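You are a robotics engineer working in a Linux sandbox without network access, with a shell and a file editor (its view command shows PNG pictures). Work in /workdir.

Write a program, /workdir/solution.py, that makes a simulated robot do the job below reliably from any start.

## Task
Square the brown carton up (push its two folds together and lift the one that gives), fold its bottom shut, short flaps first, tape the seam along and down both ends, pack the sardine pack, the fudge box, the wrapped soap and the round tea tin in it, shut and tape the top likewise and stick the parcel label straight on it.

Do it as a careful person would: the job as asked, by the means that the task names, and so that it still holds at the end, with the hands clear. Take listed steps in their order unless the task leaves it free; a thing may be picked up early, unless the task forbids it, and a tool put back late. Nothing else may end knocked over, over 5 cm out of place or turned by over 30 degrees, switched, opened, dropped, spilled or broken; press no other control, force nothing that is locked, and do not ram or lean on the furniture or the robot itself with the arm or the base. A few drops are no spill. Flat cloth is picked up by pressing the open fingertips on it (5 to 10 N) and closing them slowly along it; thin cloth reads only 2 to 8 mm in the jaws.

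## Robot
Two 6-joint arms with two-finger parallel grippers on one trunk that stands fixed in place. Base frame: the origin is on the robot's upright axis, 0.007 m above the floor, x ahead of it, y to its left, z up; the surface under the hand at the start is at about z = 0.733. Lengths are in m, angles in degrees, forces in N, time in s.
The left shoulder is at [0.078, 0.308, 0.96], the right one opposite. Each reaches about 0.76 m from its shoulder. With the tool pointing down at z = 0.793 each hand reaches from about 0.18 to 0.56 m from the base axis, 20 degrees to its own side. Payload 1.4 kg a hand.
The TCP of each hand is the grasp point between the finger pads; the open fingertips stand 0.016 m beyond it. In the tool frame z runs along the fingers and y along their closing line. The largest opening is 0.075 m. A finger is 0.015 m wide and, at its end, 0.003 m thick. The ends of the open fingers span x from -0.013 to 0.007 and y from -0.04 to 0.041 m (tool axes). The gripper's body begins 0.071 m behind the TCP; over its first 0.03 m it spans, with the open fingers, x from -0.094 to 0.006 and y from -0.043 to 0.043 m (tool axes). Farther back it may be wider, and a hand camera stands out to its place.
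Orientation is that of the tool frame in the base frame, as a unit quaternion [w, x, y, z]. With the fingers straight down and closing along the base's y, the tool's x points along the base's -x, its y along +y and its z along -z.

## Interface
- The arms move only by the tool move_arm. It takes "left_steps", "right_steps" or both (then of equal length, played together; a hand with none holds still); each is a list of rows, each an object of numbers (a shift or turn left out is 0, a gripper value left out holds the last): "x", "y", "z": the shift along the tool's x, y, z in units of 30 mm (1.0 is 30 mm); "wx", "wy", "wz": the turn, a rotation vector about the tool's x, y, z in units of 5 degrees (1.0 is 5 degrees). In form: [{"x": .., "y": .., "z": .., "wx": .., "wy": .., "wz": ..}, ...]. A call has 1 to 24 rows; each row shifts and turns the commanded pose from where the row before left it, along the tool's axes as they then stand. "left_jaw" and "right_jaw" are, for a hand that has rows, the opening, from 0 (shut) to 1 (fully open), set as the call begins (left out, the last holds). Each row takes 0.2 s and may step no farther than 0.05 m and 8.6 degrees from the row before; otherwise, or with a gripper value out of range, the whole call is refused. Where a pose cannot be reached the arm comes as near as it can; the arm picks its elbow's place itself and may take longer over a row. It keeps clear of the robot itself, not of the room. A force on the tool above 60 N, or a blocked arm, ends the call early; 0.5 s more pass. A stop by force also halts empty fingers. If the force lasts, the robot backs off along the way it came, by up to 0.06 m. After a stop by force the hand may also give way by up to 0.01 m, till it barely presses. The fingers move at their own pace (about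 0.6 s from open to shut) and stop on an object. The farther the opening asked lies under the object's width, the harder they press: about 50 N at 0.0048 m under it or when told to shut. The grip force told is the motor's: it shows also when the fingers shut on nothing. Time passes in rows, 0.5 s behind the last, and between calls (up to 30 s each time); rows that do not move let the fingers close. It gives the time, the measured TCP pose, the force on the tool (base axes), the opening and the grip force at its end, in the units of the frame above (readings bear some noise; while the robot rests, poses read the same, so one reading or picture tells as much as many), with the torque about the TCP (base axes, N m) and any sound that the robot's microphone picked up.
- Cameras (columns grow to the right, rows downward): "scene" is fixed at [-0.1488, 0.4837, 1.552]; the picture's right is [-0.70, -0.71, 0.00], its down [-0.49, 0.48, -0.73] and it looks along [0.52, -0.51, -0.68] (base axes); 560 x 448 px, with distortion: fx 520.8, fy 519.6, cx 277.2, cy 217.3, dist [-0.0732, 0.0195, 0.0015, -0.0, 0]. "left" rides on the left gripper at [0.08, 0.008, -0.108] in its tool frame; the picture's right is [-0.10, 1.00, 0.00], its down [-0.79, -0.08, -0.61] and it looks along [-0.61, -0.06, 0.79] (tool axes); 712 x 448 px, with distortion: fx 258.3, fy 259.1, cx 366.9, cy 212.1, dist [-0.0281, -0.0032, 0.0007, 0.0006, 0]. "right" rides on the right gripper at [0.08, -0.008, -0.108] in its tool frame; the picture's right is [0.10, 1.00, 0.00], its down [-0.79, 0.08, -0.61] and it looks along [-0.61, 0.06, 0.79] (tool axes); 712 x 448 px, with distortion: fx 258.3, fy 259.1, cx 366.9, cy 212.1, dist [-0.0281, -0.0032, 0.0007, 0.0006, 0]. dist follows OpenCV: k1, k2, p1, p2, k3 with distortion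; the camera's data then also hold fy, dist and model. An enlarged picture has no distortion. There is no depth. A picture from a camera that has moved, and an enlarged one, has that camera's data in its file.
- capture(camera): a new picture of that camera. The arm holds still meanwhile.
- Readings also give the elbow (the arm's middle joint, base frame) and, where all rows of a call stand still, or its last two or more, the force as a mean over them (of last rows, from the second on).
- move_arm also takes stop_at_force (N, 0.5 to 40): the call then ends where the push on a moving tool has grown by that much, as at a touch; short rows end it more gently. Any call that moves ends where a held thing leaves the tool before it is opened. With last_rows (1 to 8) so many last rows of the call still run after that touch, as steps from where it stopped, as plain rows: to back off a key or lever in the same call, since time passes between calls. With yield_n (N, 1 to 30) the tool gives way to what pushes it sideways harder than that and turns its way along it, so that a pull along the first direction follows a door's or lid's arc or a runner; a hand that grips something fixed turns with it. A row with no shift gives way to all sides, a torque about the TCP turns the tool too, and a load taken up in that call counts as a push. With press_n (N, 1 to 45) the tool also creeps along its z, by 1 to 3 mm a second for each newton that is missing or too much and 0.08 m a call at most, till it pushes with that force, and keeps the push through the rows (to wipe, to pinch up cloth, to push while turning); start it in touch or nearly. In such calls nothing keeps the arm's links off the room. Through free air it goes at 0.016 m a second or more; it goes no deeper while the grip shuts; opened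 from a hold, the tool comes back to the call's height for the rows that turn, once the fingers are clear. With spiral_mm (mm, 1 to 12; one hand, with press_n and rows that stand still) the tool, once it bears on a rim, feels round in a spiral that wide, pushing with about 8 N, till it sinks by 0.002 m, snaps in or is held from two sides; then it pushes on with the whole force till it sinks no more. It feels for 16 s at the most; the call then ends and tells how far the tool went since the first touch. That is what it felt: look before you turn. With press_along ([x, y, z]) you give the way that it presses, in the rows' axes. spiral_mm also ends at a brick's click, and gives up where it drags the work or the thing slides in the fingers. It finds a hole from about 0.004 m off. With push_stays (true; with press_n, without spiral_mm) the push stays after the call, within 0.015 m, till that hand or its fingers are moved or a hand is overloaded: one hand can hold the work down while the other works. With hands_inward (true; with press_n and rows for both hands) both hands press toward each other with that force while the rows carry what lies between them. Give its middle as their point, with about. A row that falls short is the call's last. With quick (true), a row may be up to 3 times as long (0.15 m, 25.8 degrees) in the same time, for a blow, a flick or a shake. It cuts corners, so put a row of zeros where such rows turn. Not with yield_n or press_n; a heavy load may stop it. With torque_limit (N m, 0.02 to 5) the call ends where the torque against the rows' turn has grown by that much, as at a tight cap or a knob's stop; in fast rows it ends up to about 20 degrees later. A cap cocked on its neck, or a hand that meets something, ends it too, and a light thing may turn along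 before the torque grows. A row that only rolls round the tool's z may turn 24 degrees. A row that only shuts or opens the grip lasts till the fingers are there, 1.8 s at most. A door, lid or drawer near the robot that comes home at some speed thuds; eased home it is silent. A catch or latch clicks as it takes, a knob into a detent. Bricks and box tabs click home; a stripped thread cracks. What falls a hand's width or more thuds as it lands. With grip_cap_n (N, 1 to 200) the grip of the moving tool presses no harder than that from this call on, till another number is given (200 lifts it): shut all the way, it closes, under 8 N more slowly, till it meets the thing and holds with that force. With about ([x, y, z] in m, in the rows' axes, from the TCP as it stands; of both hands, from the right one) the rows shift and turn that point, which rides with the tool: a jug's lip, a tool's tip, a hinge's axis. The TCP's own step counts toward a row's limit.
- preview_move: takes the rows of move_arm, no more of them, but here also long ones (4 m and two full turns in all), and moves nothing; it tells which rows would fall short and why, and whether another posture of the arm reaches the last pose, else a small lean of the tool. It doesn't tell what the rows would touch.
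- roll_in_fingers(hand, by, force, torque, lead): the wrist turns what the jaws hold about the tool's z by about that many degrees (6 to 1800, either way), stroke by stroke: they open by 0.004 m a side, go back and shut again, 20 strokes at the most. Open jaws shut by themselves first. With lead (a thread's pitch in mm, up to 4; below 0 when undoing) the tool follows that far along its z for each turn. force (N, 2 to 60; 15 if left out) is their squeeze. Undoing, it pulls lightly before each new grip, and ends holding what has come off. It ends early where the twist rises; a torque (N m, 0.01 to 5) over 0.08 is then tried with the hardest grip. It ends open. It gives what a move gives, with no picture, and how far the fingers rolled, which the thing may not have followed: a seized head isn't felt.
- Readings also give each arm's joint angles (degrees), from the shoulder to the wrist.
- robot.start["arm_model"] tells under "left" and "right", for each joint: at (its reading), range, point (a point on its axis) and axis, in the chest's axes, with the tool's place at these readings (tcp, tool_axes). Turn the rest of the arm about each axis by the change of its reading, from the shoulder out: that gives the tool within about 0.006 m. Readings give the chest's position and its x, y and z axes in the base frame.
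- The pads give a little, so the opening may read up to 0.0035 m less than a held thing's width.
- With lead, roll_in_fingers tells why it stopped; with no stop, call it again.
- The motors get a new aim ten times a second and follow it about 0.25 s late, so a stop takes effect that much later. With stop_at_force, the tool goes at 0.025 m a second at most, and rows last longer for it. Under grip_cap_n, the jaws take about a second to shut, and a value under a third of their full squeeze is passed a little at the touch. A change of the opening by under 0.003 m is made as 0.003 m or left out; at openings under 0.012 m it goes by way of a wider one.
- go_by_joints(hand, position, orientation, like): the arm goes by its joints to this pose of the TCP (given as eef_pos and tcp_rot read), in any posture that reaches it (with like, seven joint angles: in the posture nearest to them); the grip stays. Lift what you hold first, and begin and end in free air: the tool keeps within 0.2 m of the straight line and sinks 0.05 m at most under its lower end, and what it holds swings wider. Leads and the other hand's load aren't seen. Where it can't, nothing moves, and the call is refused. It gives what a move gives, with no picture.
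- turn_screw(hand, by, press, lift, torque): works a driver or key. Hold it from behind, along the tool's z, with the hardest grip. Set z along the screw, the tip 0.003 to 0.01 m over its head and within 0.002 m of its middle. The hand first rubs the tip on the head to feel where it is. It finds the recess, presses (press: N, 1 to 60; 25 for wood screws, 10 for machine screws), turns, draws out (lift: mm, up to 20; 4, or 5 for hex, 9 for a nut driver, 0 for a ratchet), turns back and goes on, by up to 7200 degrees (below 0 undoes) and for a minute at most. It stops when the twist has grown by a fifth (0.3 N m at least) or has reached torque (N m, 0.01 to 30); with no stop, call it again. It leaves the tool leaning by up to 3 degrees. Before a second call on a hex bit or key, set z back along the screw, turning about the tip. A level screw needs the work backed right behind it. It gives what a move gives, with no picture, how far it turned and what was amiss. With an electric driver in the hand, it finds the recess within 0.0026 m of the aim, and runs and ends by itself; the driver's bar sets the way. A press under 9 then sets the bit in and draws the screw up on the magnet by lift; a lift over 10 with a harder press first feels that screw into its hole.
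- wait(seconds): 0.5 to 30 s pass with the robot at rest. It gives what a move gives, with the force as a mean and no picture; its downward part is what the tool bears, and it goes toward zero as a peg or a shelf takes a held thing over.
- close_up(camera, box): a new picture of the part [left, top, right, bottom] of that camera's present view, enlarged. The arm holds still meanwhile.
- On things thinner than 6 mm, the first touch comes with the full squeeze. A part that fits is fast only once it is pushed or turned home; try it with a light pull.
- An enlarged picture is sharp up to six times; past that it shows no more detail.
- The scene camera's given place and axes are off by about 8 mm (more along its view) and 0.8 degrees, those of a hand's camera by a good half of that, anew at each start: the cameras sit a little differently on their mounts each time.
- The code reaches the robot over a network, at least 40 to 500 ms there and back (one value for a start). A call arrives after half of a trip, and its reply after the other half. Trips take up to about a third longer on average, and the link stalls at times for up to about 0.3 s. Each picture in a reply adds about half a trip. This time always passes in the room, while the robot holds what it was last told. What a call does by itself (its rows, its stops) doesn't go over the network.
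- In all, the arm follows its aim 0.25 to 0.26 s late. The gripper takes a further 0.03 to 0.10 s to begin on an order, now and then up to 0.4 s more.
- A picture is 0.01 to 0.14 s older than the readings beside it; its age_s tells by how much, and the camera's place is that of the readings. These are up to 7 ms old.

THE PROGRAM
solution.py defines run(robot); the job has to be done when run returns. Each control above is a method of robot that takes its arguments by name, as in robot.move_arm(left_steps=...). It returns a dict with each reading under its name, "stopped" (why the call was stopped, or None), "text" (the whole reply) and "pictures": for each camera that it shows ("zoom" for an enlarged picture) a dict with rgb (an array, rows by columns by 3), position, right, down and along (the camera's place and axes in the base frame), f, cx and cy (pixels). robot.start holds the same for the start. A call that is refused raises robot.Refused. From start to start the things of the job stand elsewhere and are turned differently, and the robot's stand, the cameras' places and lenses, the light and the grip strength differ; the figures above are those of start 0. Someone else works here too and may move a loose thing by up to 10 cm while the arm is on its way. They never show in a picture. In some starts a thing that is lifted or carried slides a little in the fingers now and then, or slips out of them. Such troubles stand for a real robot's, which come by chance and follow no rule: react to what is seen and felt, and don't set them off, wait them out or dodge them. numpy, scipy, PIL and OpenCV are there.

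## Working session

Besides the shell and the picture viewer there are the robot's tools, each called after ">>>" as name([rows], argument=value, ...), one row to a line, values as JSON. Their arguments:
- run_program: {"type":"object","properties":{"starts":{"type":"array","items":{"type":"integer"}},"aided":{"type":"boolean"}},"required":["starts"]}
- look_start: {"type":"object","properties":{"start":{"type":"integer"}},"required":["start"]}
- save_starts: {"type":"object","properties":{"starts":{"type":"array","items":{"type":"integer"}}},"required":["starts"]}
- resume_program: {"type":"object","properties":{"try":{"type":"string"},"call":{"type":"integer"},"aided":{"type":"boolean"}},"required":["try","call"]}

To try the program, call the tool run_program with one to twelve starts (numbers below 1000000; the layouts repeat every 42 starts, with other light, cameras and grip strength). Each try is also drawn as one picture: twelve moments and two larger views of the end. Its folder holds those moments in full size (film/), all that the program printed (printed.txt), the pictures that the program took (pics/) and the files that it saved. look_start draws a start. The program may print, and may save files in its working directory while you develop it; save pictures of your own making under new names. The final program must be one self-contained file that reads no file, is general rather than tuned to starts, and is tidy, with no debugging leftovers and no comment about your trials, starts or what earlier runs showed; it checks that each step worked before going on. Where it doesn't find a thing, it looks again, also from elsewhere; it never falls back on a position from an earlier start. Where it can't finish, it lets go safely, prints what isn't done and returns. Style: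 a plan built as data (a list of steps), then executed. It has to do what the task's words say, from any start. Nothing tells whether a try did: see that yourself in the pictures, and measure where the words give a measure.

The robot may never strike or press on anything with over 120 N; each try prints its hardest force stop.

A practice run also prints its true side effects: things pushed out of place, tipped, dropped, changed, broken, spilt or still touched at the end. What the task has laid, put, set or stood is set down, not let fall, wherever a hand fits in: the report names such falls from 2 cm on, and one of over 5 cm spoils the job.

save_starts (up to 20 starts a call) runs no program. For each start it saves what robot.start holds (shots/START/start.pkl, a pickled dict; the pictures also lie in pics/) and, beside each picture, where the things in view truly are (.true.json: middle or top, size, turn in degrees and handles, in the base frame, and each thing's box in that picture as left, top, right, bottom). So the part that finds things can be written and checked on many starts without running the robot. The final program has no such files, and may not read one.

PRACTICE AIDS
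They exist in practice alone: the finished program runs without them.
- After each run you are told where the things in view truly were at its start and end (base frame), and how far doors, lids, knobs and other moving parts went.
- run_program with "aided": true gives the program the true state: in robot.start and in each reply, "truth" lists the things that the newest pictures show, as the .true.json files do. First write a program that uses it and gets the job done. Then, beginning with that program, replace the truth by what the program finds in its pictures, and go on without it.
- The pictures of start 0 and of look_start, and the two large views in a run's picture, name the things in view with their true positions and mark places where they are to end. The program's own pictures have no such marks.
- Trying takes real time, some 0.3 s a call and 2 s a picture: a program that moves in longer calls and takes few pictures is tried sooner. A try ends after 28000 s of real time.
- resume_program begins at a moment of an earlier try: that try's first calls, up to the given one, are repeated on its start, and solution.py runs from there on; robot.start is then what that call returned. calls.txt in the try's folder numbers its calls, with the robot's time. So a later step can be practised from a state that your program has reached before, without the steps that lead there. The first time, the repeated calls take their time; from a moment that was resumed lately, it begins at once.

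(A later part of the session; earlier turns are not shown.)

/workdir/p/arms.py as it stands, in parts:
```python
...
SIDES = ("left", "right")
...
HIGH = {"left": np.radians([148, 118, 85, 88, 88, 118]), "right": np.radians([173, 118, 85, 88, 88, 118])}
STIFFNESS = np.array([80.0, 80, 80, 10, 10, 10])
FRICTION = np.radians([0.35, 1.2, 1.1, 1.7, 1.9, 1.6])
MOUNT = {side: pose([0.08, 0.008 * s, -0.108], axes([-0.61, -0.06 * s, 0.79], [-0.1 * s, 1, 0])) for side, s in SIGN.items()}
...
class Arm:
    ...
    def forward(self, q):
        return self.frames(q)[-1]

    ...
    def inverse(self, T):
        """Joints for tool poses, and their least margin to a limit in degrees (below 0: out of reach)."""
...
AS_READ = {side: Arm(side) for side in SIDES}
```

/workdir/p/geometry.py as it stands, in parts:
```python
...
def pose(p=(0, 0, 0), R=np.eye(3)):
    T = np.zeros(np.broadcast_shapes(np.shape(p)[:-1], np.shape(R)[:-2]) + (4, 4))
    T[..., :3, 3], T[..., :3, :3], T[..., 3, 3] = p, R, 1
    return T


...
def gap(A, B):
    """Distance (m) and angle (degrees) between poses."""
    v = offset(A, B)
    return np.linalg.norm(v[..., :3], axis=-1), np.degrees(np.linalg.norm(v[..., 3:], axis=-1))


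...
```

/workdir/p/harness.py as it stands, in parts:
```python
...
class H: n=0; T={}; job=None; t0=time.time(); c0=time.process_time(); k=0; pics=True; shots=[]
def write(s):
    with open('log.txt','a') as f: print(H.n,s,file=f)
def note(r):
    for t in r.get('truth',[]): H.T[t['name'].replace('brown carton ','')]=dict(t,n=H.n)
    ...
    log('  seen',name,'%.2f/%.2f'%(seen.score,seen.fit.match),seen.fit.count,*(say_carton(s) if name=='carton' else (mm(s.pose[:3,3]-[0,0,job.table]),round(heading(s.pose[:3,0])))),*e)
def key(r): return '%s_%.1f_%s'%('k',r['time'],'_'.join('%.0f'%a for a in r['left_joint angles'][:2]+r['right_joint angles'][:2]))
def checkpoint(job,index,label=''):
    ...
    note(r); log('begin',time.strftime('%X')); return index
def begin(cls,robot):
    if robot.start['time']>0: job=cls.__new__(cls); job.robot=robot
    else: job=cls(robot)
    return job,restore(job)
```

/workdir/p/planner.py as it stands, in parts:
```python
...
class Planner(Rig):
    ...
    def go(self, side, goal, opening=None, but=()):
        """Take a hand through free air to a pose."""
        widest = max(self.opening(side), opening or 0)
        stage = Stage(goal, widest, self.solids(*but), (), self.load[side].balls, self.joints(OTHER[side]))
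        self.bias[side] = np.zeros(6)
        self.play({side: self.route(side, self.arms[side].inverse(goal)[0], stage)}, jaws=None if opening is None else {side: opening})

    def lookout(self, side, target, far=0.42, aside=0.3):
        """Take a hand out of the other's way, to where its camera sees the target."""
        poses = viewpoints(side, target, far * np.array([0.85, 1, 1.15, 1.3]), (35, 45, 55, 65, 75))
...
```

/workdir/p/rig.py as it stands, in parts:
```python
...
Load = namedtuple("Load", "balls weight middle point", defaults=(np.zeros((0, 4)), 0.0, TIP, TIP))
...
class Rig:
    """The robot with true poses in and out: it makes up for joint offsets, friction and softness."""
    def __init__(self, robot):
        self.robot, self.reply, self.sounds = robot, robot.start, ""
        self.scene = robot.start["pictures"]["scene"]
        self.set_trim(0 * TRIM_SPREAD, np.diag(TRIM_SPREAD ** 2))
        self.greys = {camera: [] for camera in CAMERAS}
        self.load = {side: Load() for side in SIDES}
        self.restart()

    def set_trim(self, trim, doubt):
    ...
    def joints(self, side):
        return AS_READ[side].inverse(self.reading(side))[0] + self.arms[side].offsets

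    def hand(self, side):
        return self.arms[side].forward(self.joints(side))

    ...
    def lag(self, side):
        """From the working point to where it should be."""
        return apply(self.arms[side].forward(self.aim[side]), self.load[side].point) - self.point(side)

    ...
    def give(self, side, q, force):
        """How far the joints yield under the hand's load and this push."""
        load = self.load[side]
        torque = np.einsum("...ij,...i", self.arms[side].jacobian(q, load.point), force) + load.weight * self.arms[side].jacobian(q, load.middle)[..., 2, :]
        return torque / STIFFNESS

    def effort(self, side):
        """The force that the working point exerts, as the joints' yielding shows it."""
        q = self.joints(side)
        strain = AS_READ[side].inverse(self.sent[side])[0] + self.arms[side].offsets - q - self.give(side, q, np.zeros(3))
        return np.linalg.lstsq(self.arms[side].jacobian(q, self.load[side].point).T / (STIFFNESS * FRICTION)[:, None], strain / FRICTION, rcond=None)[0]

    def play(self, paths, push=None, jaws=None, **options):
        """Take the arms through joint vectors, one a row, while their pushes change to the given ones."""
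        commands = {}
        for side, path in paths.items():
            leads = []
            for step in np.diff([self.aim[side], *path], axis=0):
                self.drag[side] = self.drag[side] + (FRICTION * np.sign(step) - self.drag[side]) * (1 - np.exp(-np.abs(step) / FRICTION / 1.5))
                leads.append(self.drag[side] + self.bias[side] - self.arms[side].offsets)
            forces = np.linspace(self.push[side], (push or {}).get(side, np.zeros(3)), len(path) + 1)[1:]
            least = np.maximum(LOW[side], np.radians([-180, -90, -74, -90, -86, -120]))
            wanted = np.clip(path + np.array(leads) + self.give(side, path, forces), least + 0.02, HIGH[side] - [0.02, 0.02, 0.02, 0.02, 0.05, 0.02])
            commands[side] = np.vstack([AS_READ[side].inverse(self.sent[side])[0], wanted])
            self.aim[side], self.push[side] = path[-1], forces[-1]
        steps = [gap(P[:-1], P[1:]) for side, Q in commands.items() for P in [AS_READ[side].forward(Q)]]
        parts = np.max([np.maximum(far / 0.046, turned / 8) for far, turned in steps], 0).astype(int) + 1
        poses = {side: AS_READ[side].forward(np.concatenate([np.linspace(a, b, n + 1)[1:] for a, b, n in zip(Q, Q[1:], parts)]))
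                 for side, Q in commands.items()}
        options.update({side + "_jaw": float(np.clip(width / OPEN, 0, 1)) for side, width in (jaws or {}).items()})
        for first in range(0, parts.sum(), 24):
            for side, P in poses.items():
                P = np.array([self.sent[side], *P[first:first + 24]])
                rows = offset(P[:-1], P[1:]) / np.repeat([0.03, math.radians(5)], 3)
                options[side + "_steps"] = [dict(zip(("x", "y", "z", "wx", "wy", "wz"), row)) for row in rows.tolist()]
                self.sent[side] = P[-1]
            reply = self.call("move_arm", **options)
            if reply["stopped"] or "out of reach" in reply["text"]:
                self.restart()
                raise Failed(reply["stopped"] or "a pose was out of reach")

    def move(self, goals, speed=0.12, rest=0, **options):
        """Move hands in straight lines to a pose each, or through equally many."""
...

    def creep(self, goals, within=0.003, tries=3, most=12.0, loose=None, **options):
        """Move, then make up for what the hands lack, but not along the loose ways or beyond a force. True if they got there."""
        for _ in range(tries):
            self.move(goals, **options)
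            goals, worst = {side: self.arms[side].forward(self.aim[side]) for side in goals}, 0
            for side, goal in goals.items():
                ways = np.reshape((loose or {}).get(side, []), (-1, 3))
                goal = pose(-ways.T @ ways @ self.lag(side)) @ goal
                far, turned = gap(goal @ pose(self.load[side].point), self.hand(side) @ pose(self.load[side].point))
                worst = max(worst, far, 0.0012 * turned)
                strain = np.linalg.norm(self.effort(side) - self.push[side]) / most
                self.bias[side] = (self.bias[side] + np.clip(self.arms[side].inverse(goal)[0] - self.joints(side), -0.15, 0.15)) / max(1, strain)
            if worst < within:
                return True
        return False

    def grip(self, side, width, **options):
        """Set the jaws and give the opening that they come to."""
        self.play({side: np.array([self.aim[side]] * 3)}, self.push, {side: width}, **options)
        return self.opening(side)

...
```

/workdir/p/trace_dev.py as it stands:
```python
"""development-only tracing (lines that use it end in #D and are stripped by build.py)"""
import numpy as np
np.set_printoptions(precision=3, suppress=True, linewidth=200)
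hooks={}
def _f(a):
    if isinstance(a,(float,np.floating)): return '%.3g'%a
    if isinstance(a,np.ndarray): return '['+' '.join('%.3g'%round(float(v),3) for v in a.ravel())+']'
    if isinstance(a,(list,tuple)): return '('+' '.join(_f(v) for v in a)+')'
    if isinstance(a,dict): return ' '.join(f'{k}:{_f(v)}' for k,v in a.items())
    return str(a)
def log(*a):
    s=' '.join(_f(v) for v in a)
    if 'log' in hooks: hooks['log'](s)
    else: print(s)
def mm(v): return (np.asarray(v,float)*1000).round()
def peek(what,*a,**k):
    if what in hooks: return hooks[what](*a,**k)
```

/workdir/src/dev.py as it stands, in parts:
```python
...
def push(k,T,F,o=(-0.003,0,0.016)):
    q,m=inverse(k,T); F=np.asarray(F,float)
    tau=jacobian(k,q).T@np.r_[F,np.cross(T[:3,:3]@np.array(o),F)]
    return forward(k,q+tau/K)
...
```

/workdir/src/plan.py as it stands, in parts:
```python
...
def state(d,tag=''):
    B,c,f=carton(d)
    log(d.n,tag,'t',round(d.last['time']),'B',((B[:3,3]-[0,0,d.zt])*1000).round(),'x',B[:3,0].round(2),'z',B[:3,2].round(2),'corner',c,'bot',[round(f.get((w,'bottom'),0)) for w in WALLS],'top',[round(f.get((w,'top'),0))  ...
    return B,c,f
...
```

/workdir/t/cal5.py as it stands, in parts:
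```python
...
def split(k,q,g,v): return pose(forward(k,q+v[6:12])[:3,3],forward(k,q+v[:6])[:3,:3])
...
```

>>> resume_program(try="048_start2", call=44)

```text
start 2: the program crashed; ended at 77 s after 0 calls; force stops 0; side effects: none; picture: runs/050_start2/film.png
truly, at the start (base frame, m): brown carton middle [0.299, -0.274, 0.742], turned -106.0 degrees; sardine pack middle [0.385, 0.076, 0.753], turned 143.0 degrees; brown carton inside top [0.256, -0.262, 0.829], turned -106.0 degrees; fudge box middle [0.291, -0.024, 0.759], turned -29.0 degrees; wrapped soap middle [0.435, -0.055, 0.754], turned -154.0 degrees; round tea tin middle [0.533, 0.146, 0.761], turned 78.0 degrees; parcel label middle [0.547, -0.093, 0.816], turned -105.0 degrees; brown carton front top flap middle [0.389, -0.3, 0.742], turned to 0.0 degrees (shut 90.0, open 0.0); brown carton left wall middle [0.309, -0.24, 0.749], turned to 2.0 degrees (shut 90.0, open 0.0); brown carton left top flap middle [0.395, -0.265, 0.749], turned to 0.0 degrees (shut 90.0, open 0.0); brown carton back wall middle [0.252, -0.437, 0.752], turned to 178.0 degrees (shut 90.0, open 0.0); brown carton back top flap middle [0.342, -0.463, 0.752], turned to 0.0 degrees (shut 90.0, open 0.0); brown carton front bottom flap middle [0.209, -0.248, 0.742], turned to 0.0 degrees (shut 90.0, open 0.0); brown carton left bottom flap middle [0.222, -0.215, 0.749], turned to 0.0 degrees (shut 90.0, open 0.0); brown carton back bottom flap middle [0.161, -0.411, 0.752], turned to 0.0 degrees (shut 90.0, open 0.0); blue tape gun middle [0.307, -0.659, 0.77], turned -17.0 degrees
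truly, at the end (base frame, m): brown carton middle [0.299, -0.274, 0.742], turned -106.0 degrees; sardine pack middle [0.385, 0.076, 0.753], turned 143.0 degrees; brown carton inside top [0.256, -0.262, 0.829], turned -106.0 degrees; fudge box middle [0.291, -0.024, 0.759], turned -29.0 degrees; wrapped soap middle [0.435, -0.055, 0.754], turned -154.0 degrees; round tea tin middle [0.533, 0.146, 0.761], turned 78.0 degrees; parcel label middle [0.547, -0.093, 0.816], turned -105.0 degrees; brown carton back top flap middle [0.342, -0.463, 0.752], turned to 0.0 degrees (shut 90.0, open 0.0); brown carton back wall middle [0.252, -0.437, 0.752], turned to 178.0 degrees (shut 90.0, open 0.0); brown carton front top flap middle [0.389, -0.3, 0.742], turned to 0.0 degrees (shut 90.0, open 0.0); brown carton back bottom flap middle [0.161, -0.411, 0.752], turned to 0.0 degrees (shut 90.0, open 0.0); brown carton left top flap middle [0.395, -0.265, 0.749], turned to 0.0 degrees (shut 90.0, open 0.0); brown carton left wall middle [0.309, -0.24, 0.749], turned to 2.0 degrees (shut 90.0, open 0.0); brown carton front bottom flap middle [0.209, -0.248, 0.742], turned to 0.0 degrees (shut 90.0, open 0.0); brown carton left bottom flap middle [0.222, -0.215, 0.749], turned to 0.0 degrees (shut 90.0, open 0.0); blue tape gun middle [0.307, -0.659, 0.77], turned -17.0 degrees
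truly, parts that move: brown carton front top flap turns from 90 (shut) to 0 (open) degrees: 0 at the start, 0 to 0 on the way, 0 at the end; brown carton left wall turns from 90 (shut) to 0 (open) degrees: 2 at the start, 2 to 2 on the way, 2 at the end; brown carton left top flap turns from 90 (shut) to 0 (open) degrees: 0 at the start, 0 to 0 on the way, 0 at the end; brown carton back wall turns from 90 (shut) to 0 (open) degrees: 178 at the start, 178 to 178 on the way, 178 at the end; brown carton back top flap turns from 90 (shut) to 0 (open) degrees: 0 at the start, 0 to 0 on the way, 0 at the end; brown carton front bottom flap turns from 90 (shut) to 0 (open) degrees: 0 at the start, 0 to 0 on the way, 0 at the end; brown carton left bottom flap turns from 90 (shut) to 0 (open) degrees: 0 at the start, 0 to 0 on the way, 0 at the end; brown carton back bottom flap turns from 90 (shut) to 0 (open) degrees: 0 at the start, 0 to 0 on the way, 0 at the end
Traceback (most recent call last):
  File "solution.py", line 6, in run
    j,i=harness.begin(Former,robot); D=[]
        ~~~~~~~~~~~~~^^^^^^^^^^^^^^
  File "/workdir/p/harness.py", line 71, in begin
    return job,restore(job)
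               ~~~~~~~^^^^^
  File "/workdir/p/harness.py", line 66, in restore
    d,index,H.n,H.T=pickle.load(open(f'/workdir/ck/{key(r)}.pkl','rb')); job.__dict__.update(d)
                                ~~~~^^^^^^^^^^^^^^^^^^^^^^^^^^^^^^^^^^
FileNotFoundError: [Errno 2] No such file or directory: '/workdir/ck/k_76.8_63_-3_-37_0.pkl'
```

```bash
cd /workdir && python3 -c "
import pickle,numpy as np
np.set_printoptions(precision=2,suppress=True,linewidth=200)
D=pickle.load(open('t/fr.pkl','rb'))
for h,t,r in D:
    if h<.2 and t=='tri' or t=='dither': print(t[0],'%.2f'%np.degrees(r[0][0][1]),*[' '.join('%5.2f'%v for v in np.degrees(a[1]))+' |' for a in r])
"
```

```text
Traceback (most recent call last):
  File "<string>", line 4, in <module>
    D=pickle.load(open('t/fr.pkl','rb'))
                  ~~~~^^^^^^^^^^^^^^^^^
FileNotFoundError: [Errno 2] No such file or directory: 't/fr.pkl'
```

```bash
cd /workdir && python3 - <<'E'
s=open('p/harness.py').read()
a=s.index('def key(r)'); b=s.index('def begin')
s=s[:a]+'''def key(r): return np.r_[r['time'],r['left_joint angles'],r['right_joint angles']]
def checkpoint(job,index,label=''):
    d={k:v for k,v in job.__dict__.items() if k!='robot'}; d['reply']={k:v for k,v in job.reply.items() if k!='pictures'}
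    with open(f'ck{H.n:04d}.pkl','wb') as f: pickle.dump(key(job.reply),f); pickle.dump((d,index,H.n,H.T),f)
    log('STEP',index,label,'| sim',round(job.reply['time']),'wall',round(time.time()-H.t0),'cpu',round(time.process_time()-H.c0))
def restore(job):
    H.job=job; trace_dev.hooks.update(log=write,call=on_call,fit=on_fit,seen=on_seen,truth=truth,checkpoint=checkpoint); r=job.robot.start; index=0; name=''
    if r['time']>0:
        fs=sorted(glob.glob('/workdir/runs/*_'+os.getcwd().split('_')[-1]+'/ck????.pkl'))[::-1]
        e=[np.abs(pickle.load(open(f,'rb'))-key(r)).sum() for f in fs]; name=fs[int(np.argmin(e))],min(e)
        with open(name[0],'rb') as f: pickle.load(f); d,index,H.n,H.T=pickle.load(f)
        job.__dict__.update(d)
    note(r); log('begin',time.strftime('%X'),name); return index
'''+s[b:]
open('p/harness.py','w').write(s)
import sys,glob,pickle,os; sys.path.insert(0,'p')
import harness,former
for f in glob.glob('runs/048*/ck0?.pkl'):
    x=pickle.load(open(f,'rb'))
    with open(os.path.dirname(f)+f'/ck{x[2]:04d}.pkl','wb') as g: pickle.dump(harness.key(x[0]['reply']),g); pickle.dump(x,g)
    print(f,x[0]['reply']['time'])
E
rm -rf ck; sed -n 42,46p runs/048_start2/calls.txt; cat runs/050_start2/calls.txt | tail -3
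```

```text
runs/048_start2/ck03.pkl 134.6
runs/048_start2/ck01.pkl 76.1
runs/048_start16/ck03.pkl 130.9
runs/048_start16/ck01.pkl 77.5
runs/048_start9/ck03.pkl 128.8
runs/048_start9/ck01.pkl 77.0
runs/048_start3/ck03.pkl 137.5
runs/048_start3/ck01.pkl 80.2
42 76.1 s move_arm
43 76.4 s close_up
44 76.8 s capture
45 98.5 s capture
46 99.0 s capture
42 76.1 s move_arm
43 76.4 s close_up
44 76.8 s capture
```

>>> resume_program(try="048_start2", call=44)

```text
start 2: the program ran to its end; ended at 208 s after 94 calls; force stops 0; side effects: none; picture: runs/051_start2/film.png
truly, at the start (base frame, m): brown carton middle [0.299, -0.274, 0.742], turned -106.0 degrees; sardine pack middle [0.385, 0.076, 0.753], turned 143.0 degrees; brown carton inside top [0.256, -0.262, 0.829], turned -106.0 degrees; fudge box middle [0.291, -0.024, 0.759], turned -29.0 degrees; wrapped soap middle [0.435, -0.055, 0.754], turned -154.0 degrees; round tea tin middle [0.533, 0.146, 0.761], turned 78.0 degrees; parcel label middle [0.547, -0.093, 0.816], turned -105.0 degrees; brown carton front top flap middle [0.389, -0.3, 0.742], turned to 0.0 degrees (shut 90.0, open 0.0); brown carton left wall middle [0.309, -0.24, 0.749], turned to 2.0 degrees (shut 90.0, open 0.0); brown carton left top flap middle [0.395, -0.265, 0.749], turned to 0.0 degrees (shut 90.0, open 0.0); brown carton back wall middle [0.252, -0.437, 0.752], turned to 178.0 degrees (shut 90.0, open 0.0); brown carton back top flap middle [0.342, -0.463, 0.752], turned to 0.0 degrees (shut 90.0, open 0.0); brown carton front bottom flap middle [0.209, -0.248, 0.742], turned to 0.0 degrees (shut 90.0, open 0.0); brown carton left bottom flap middle [0.222, -0.215, 0.749], turned to 0.0 degrees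 (shut 90.0, open 0.0); brown carton back bottom flap middle [0.161, -0.411, 0.752], turned to 0.0 degrees (shut 90.0, open 0.0); blue tape gun middle [0.307, -0.659, 0.77], turned -17.0 degrees
truly, at the end (base frame, m): brown carton middle [0.299, -0.274, 0.742], turned -106.0 degrees; sardine pack middle [0.385, 0.076, 0.753], turned 143.0 degrees; brown carton inside top [0.256, -0.262, 0.829], turned -106.0 degrees; fudge box middle [0.291, -0.024, 0.759], turned -29.0 degrees; wrapped soap middle [0.435, -0.055, 0.754], turned -154.0 degrees; round tea tin middle [0.533, 0.146, 0.761], turned 78.0 degrees; parcel label middle [0.547, -0.093, 0.816], turned -105.0 degrees; brown carton left wall middle [0.309, -0.24, 0.749], turned to 2.0 degrees (shut 90.0, open 0.0); brown carton right wall middle [0.242, -0.471, 0.745], turned to 2.0 degrees (shut 90.0, open 0.0); blue tape gun middle [0.307, -0.659, 0.77], turned -17.0 degrees; brown carton left bottom flap middle [0.222, -0.215, 0.749], turned to 0.0 degrees (shut 90.0, open 0.0); brown carton left top flap middle [0.395, -0.265, 0.749], turned to 0.0 degrees (shut 90.0, open 0.0); brown carton back wall middle [0.252, -0.437, 0.752], turned to 178.0 degrees (shut 90.0, open 0.0); brown carton right bottom flap middle [0.155, -0.446, 0.745], turned to -0.0 degrees (shut 90.0, open 0.0); brown carton back top flap middle [0.342, -0.463, 0.752], turned to 0.0 degrees (shut 90.0, open 0.0); brown carton front bottom flap middle [0.209, -0.248, 0.742], turned to 0.0 degrees (shut 90.0, open 0.0)
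truly, parts that move: brown carton front top flap turns from 90 (shut) to 0 (open) degrees: 0 at the start, 0 to 0 on the way, 0 at the end; brown carton left wall turns from 90 (shut) to 0 (open) degrees: 2 at the start, 2 to 2 on the way, 2 at the end; brown carton left top flap turns from 90 (shut) to 0 (open) degrees: 0 at the start, 0 to 0 on the way, 0 at the end; brown carton back wall turns from 90 (shut) to 0 (open) degrees: 178 at the start, 178 to 178 on the way, 178 at the end; brown carton back top flap turns from 90 (shut) to 0 (open) degrees: 0 at the start, 0 to 0 on the way, 0 at the end; brown carton front bottom flap turns from 90 (shut) to 0 (open) degrees: 0 at the start, 0 to 0 on the way, 0 at the end; brown carton left bottom flap turns from 90 (shut) to 0 (open) degrees: 0 at the start, 0 to 0 on the way, 0 at the end; brown carton back bottom flap turns from 90 (shut) to 0 (open) degrees: 0 at the start, 0 to 0 on the way, 0 at the end
```

```bash
cd /workdir && python3 -c "
import pickle,numpy as np
np.set_printoptions(precision=2,suppress=True,linewidth=200)
D=pickle.load(open('t/fr.pkl','rb'))
for h,t,r in D:
    if h<.2 and t=='tri' or t=='dither': print(t[0],'%.2f'%np.degrees(r[0][0][1]),*[' '.join('%5.2f'%v for v in np.degrees(a[1]))+' |' for a in r])
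"
```

```text
d -0.00 -0.35  0.15 -0.13  0.47  0.07 -0.18 |  0.10  0.06  0.15 -0.13 -0.14  0.15 |
d -0.00 -0.30  0.00 -0.07  0.53 -0.10 -0.09 | -0.03  0.20  0.03 -0.02  0.02  0.07 |
d -0.00 -0.24  0.28 -0.09  0.41 -0.14 -0.15 |  0.08  0.31  0.05  0.17 -0.12 -0.02 |
t 0.48  0.17 -0.53 -0.42  0.24 -0.47  0.13 |  0.23 -0.02 -0.27 -0.07  0.09  0.66 |
t 0.96  0.12 -0.52 -0.60  1.03  0.51  0.59 |  0.28 -0.01 -0.20  0.55  0.70  0.74 |
t 1.44  0.20 -0.23 -0.65  1.37  1.21  1.01 |  0.39  0.02 -0.45  1.26  1.49  1.07 |
t 1.92  0.42  0.29 -1.28  2.32  2.16  1.54 |  0.36  0.59 -0.83  1.88  2.57  1.84 |
t 2.40  0.42  0.38 -1.58  2.58  2.92  2.10 |  0.39  1.18 -1.50  2.69  2.99  2.32 |
t 1.92  0.42  0.43 -1.68  2.68  3.02  2.01 |  0.36  1.27 -1.64  2.97  3.09  2.39 |
t 1.44  0.37  0.43 -1.58  2.51  2.94  2.05 |  0.36  1.16 -1.54  2.73  2.98  2.40 |
t 0.96  0.38  0.33 -1.36  2.29  2.67  1.90 |  0.30  1.12 -1.55  2.09  2.68  2.20 |
t 0.48  0.24  0.32 -1.50  2.03  2.19  1.49 |  0.15  1.13 -1.31  1.47  2.18  1.43 |
t -0.00  0.20  0.29 -1.43  1.44  1.34  0.97 |  0.11  1.12 -0.98  0.79  1.46  0.88 |
t -0.48  0.13  0.25 -0.79  0.57  0.84  0.18 |  0.06  1.08 -0.43  0.10  0.76  0.23 |
t -0.96  0.14  0.27 -0.51 -0.04 -0.21 -0.37 |  0.04  0.77 -0.47 -0.26 -0.12 -0.38 |
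t -1.44  0.11  0.24 -0.03 -0.69 -0.88 -1.03 |  0.06  0.03  0.46 -1.12 -0.83 -1.19 |
t -1.92  0.05  0.09  0.56 -1.61 -1.84 -1.69 |  0.01 -0.58  0.68 -1.83 -1.70 -1.51 |
t -2.40 -0.23 -0.30  0.64 -1.91 -2.28 -2.44 | -0.17 -0.72  0.86 -2.34 -2.39 -2.41 |
t -1.92 -0.18 -0.34  0.88 -2.27 -2.64 -2.48 | -0.24 -1.01  1.31 -2.65 -2.55 -2.45 |
t -1.44 -0.18 -0.41  1.04 -2.40 -2.58 -2.37 | -0.16 -0.90  1.16 -2.46 -2.55 -2.40 |
t -0.96 -0.11 -0.21  0.69 -1.84 -2.40 -2.16 | -0.10 -0.92  1.22 -2.14 -2.30 -2.15 |
t -0.48  0.02 -0.26  0.76 -1.27 -1.68 -1.53 | -0.01 -0.81  1.12 -1.32 -1.59 -1.36 |
t -0.00  0.09 -0.30  0.83 -0.75 -0.94 -0.97 |  0.05 -0.85  0.98 -0.73 -0.56 -0.90 |
t 0.48  0.06 -0.18  0.02  0.25 -0.17 -0.22 |  0.09 -0.76  0.12  0.15  0.20 -0.24 |
t 0.96  0.11 -0.27 -0.16  0.66  0.56  0.55 |  0.14 -0.28  0.03  0.53  0.83  0.35 |
t 1.44  0.37 -0.26 -0.33  0.83  1.05  0.87 |  0.12  0.19 -0.58  1.39  1.72  0.91 |
t 1.92  0.37  0.65 -2.08  2.75  2.03  1.83 |  0.13  0.66 -1.05  1.92  2.21  1.88 |
t 2.40  0.49  0.54 -1.67  2.72  2.78  2.09 |  0.24  1.22 -1.40  2.67  3.04  2.24 |
d -0.00  0.10  0.62 -0.40  0.38  0.14  0.09 | -0.09  0.35 -0.07  0.02  0.38  0.09 |
d -0.00  0.21  0.39 -0.03  0.33  0.06 -0.02 |  0.12  0.40 -0.10  0.02  0.33  0.19 |
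d -0.00  0.17  0.38 -0.36  0.11  0.14 -0.07 |  0.13  0.34 -0.12 -0.20  0.31  0.11 |
```

```bash
cd /workdir && python3 -c "
import pickle,numpy as np
from scipy.optimize import least_squares
np.set_printoptions(precision=2,suppress=True,linewidth=200)
D=pickle.load(open('t/fr.pkl','rb'))
for H in (.3,.07):
  for s in (0,1):
    R=[(t,r[s]) for h,t,r in D if h==H]; C=np.degrees([r[0] for t,r in R]); Q=np.degrees([r[1] for t,r in R]); T=np.array([t for t,r in R]); print(H,s,np.degrees(R[0][1][2]).round())
    for tag in ('tri','rnd'):
      m=T[1:]==tag
      f=lambda v:(np.clip(Q[:-1],C[1:]-v[:6]-v[6:],C[1:]+v[:6]-v[6:])-Q[1:])[m]
      v=least_squares(lambda v:f(v).ravel(),np.r_[np.ones(6)*.3,np.zeros(6)]).x; print('  ',tag,'F',v[:6],'sag',v[6:],'rms',f(v).std(0))
"

```

```text
0.3 0 [-63.  -3.   7.  55.  16.  40.]
   tri F [0.33 1.01 1.08 1.03 0.96 0.94] sag [ 0.21 -0.27  0.09 -0.32  0.03  0.21] rms [0.08 0.13 0.15 0.13 0.12 0.13]
   rnd F [0.31 1.   0.97 1.17 1.   0.9 ] sag [ 0.22 -0.2   0.1  -0.4   0.07  0.18] rms [0.12 0.15 0.15 0.23 0.21 0.13]
0.3 1 [ -37.    0.   19.   72.   36. -100.]
   tri F [0.48 1.13 1.23 0.94 1.11 0.76] sag [ 0.04 -0.21 -0.11 -0.08  0.08  0.17] rms [0.07 0.1  0.12 0.13 0.1  0.12]
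   rnd F [0.51 0.84 0.96 0.98 1.08 0.91] sag [ 0.02 -0.2  -0.07 -0.05  0.09 -0.04] rms [0.15 0.12 0.13 0.2  0.2  0.21]
0.07 0 [-46.  53. -30.  51. -31. -29.]
   tri F [0.36 1.87 0.96 0.95 1.18 0.87] sag [-0.18 -0.18  0.4  -0.38 -0.19  0.01] rms [0.07 0.13 0.26 0.23 0.14 0.13]
   rnd F [0.34 1.35 0.78 0.97 1.08 0.92] sag [-0.15  0.38  0.36 -0.25 -0.29 -0.02] rms [0.04 0.12 0.21 0.23 0.17 0.15]
0.07 1 [-70.  30.   3.  64.  23. -18.]
   tri F [0.5  1.41 0.93 0.8  1.05 0.86] sag [-0.04 -0.14  0.12 -0.06 -0.35 -0.01] rms [0.06 0.1  0.17 0.14 0.11 0.09]
   rnd F [0.44 1.51 0.88 0.88 1.12 0.93] sag [-0.1  -0.12 -0.09  0.08 -0.35 -0.15] rms [0.09 0.1  0.18 0.24 0.15 0.19]
```

```bash
cd /workdir && python3 - <<'E'
s=open('p/arms.py').read()
s=s.replace("FRICTION = np.radians([0.35, 1.2, 1.1, 1.7, 1.9, 1.6])","FRICTION = np.radians([0.4, 1.0, 1.0, 1.2, 1.2, 1.2])")
open('p/arms.py','w').write(s)
s=open('p/rig.py').read()
a=s.index("            leads = []\n"); b=s.index("            least = np.maximum")
s=s[:a]+'''            forces = np.linspace(self.push[side], (push or {}).get(side, np.zeros(3)), len(path) + 1)[1:]
'''+s[b:]
s=s.replace('''            wanted = np.clip(path + np.array(leads) + self.give(side, path, forces), least + 0.02, HIGH[side] - [0.02, 0.02, 0.02, 0.02, 0.05, 0.02])''',
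'''            wanted = np.clip(path + self.leads(side, path, forces), least + 0.02, HIGH[side] - [0.02, 0.02, 0.02, 0.02, 0.05, 0.02])''')
s=s.replace('''    def play(self''','''    def leads(self, side, path, forces):
        """By how much the command must run ahead of each joint vector, against friction and softness."""
        at, drags = self.joints(side), []
        for q in path + 0.2 * (self.give(side, path, forces) - self.give(side, path, self.push[side])):
            moving = 1 - np.exp(-((q - at) / 0.004) ** 2)
            self.drag[side] = self.drag[side] + moving * (np.sign(q - at) - self.drag[side])
            at = at + moving * (q - at)
            drags.append(self.drag[side] * [1, 1 + 0.8 * max(math.sin(q[1]), -0.3), 1, 1, 1, 1])
        return drags * self.friction[side] + self.bias[side] - self.arms[side].offsets + self.give(side, path, forces)

    def learn_friction(self, side):
        """After a move through free air: joints that fell short have more friction than was thought."""
        short = np.clip((self.aim[side] - self.joints(side)) * self.drag[side] ** 3, -0.015, 0.015)
        self.friction[side] = np.clip(self.friction[side] + 0.2 * short, 0.3 * FRICTION, 2.5 * FRICTION)

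    def play(self''')
s=s.replace('''        self.load = {side: Load() for side in SIDES}
''','''        self.load = {side: Load() for side in SIDES}
        self.friction = {side: FRICTION for side in SIDES}
''')
a=s.index("    def creep("); b=s.index("    def grip(")
s=s[:a]+'''    def creep(self, goals, within=0.003, tries=3, most=12.0, loose=None, **options):
        """Move, then make up for what the hands lack, but not along the loose ways or beyond a force. True if they got there."""
        for left in range(tries)[::-1]:
            self.move(goals, **options)
            goals, lacks = {side: self.arms[side].forward(self.aim[side]) for side in goals}, {}
            for side, goal in goals.items():
                ways = np.reshape((loose or {}).get(side, []), (-1, 3))
                goal = pose(-ways.T @ ways @ self.lag(side)) @ goal
                far, turned = gap(goal @ pose(self.load[side].point), self.hand(side) @ pose(self.load[side].point))
                if max(far, 0.0012 * turned) > within:
                    lacks[side] = np.clip(self.arms[side].inverse(goal)[0] - self.joints(side), -0.15, 0.15)
            if not lacks:
                return True
            for side, lack in lacks.items() if left else ():
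                strain = np.linalg.norm(self.effort(side) - self.push[side]) / most
                self.bias[side] = (self.bias[side] + lack * (lack * self.drag[side] > 0)) / max(1, strain)
        return False

'''+s[b:]
s=s.replace('''        strain = AS_READ[side].inverse(self.sent[side])[0] + self.arms[side].offsets - q - self.give(side, q, np.zeros(3))
''','''        strain = AS_READ[side].inverse(self.sent[side])[0] + self.arms[side].offsets - q - self.give(side, q, np.zeros(3)) - self.rubbing(side, q)
''')
s=s.replace('''            drags.append(self.drag[side] * [1, 1 + 0.8 * max(math.sin(q[1]), -0.3), 1, 1, 1, 1])
        return drags * self.friction[side] + self.bias[side]''','''            drags.append(self.rubbing(side, q))
        return np.array(drags) + self.bias[side]''')
s=s.replace('''    def effort(self''','''    def rubbing(self, side, q):
        """How far friction holds the joints back, going the way they last went."""
        return self.drag[side] * self.friction[side] * [1, 1 + 0.8 * max(math.sin(q[1]), -0.3), 1, 1, 1, 1]

    def effort(self''')
open('p/rig.py','w').write(s)
s=open('p/planner.py').read()
s=s.replace('''jaws=None if opening is None else {side: opening})
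''','''jaws=None if opening is None else {side: opening})
        if not self.load[side].weight:
            self.learn_friction(side)
''')
open('p/planner.py','w').write(s)
E
sed -n '/def leads/,/def move/p' p/rig.py | head -40
```

```text
    def leads(self, side, path, forces):
        """By how much the command must run ahead of each joint vector, against friction and softness."""
        at, drags = self.joints(side), []
        for q in path + 0.2 * (self.give(side, path, forces) - self.give(side, path, self.push[side])):
            moving = 1 - np.exp(-((q - at) / 0.004) ** 2)
            self.drag[side] = self.drag[side] + moving * (np.sign(q - at) - self.drag[side])
            at = at + moving * (q - at)
            drags.append(self.rubbing(side, q))
        return np.array(drags) + self.bias[side] - self.arms[side].offsets + self.give(side, path, forces)

    def learn_friction(self, side):
        """After a move through free air: joints that fell short have more friction than was thought."""
        short = np.clip((self.aim[side] - self.joints(side)) * self.drag[side] ** 3, -0.015, 0.015)
        self.friction[side] = np.clip(self.friction[side] + 0.2 * short, 0.3 * FRICTION, 2.5 * FRICTION)

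    def play(self, paths, push=None, jaws=None, **options):
        """Take the arms through joint vectors, one a row, while their pushes change to the given ones."""
        commands = {}
        for side, path in paths.items():
            forces = np.linspace(self.push[side], (push or {}).get(side, np.zeros(3)), len(path) + 1)[1:]
            least = np.maximum(LOW[side], np.radians([-180, -90, -74, -90, -86, -120]))
            wanted = np.clip(path + self.leads(side, path, forces), least + 0.02, HIGH[side] - [0.02, 0.02, 0.02, 0.02, 0.05, 0.02])
            commands[side] = np.vstack([AS_READ[side].inverse(self.sent[side])[0], wanted])
            self.aim[side], self.push[side] = path[-1], forces[-1]
        steps = [gap(P[:-1], P[1:]) for side, Q in commands.items() for P in [AS_READ[side].forward(Q)]]
        parts = np.max([np.maximum(far / 0.046, turned / 8) for far, turned in steps], 0).astype(int) + 1
        poses = {side: AS_READ[side].forward(np.concatenate([np.linspace(a, b, n + 1)[1:] for a, b, n in zip(Q, Q[1:], parts)]))
                 for side, Q in commands.items()}
        options.update({side + "_jaw": float(np.clip(width / OPEN, 0, 1)) for side, width in (jaws or {}).items()})
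        for first in range(0, parts.sum(), 24):
            for side, P in poses.items():
                P = np.array([self.sent[side], *P[first:first + 24]])
                rows = offset(P[:-1], P[1:]) / np.repeat([0.03, math.radians(5)], 3)
                options[side + "_steps"] = [dict(zip(("x", "y", "z", "wx", "wy", "wz"), row)) for row in rows.tolist()]
                self.sent[side] = P[-1]
            reply = self.call("move_arm", **options)
            if reply["stopped"] or "out of reach" in reply["text"]:
                self.restart()
                raise Failed(reply["stopped"] or "a pose was out of reach")
```

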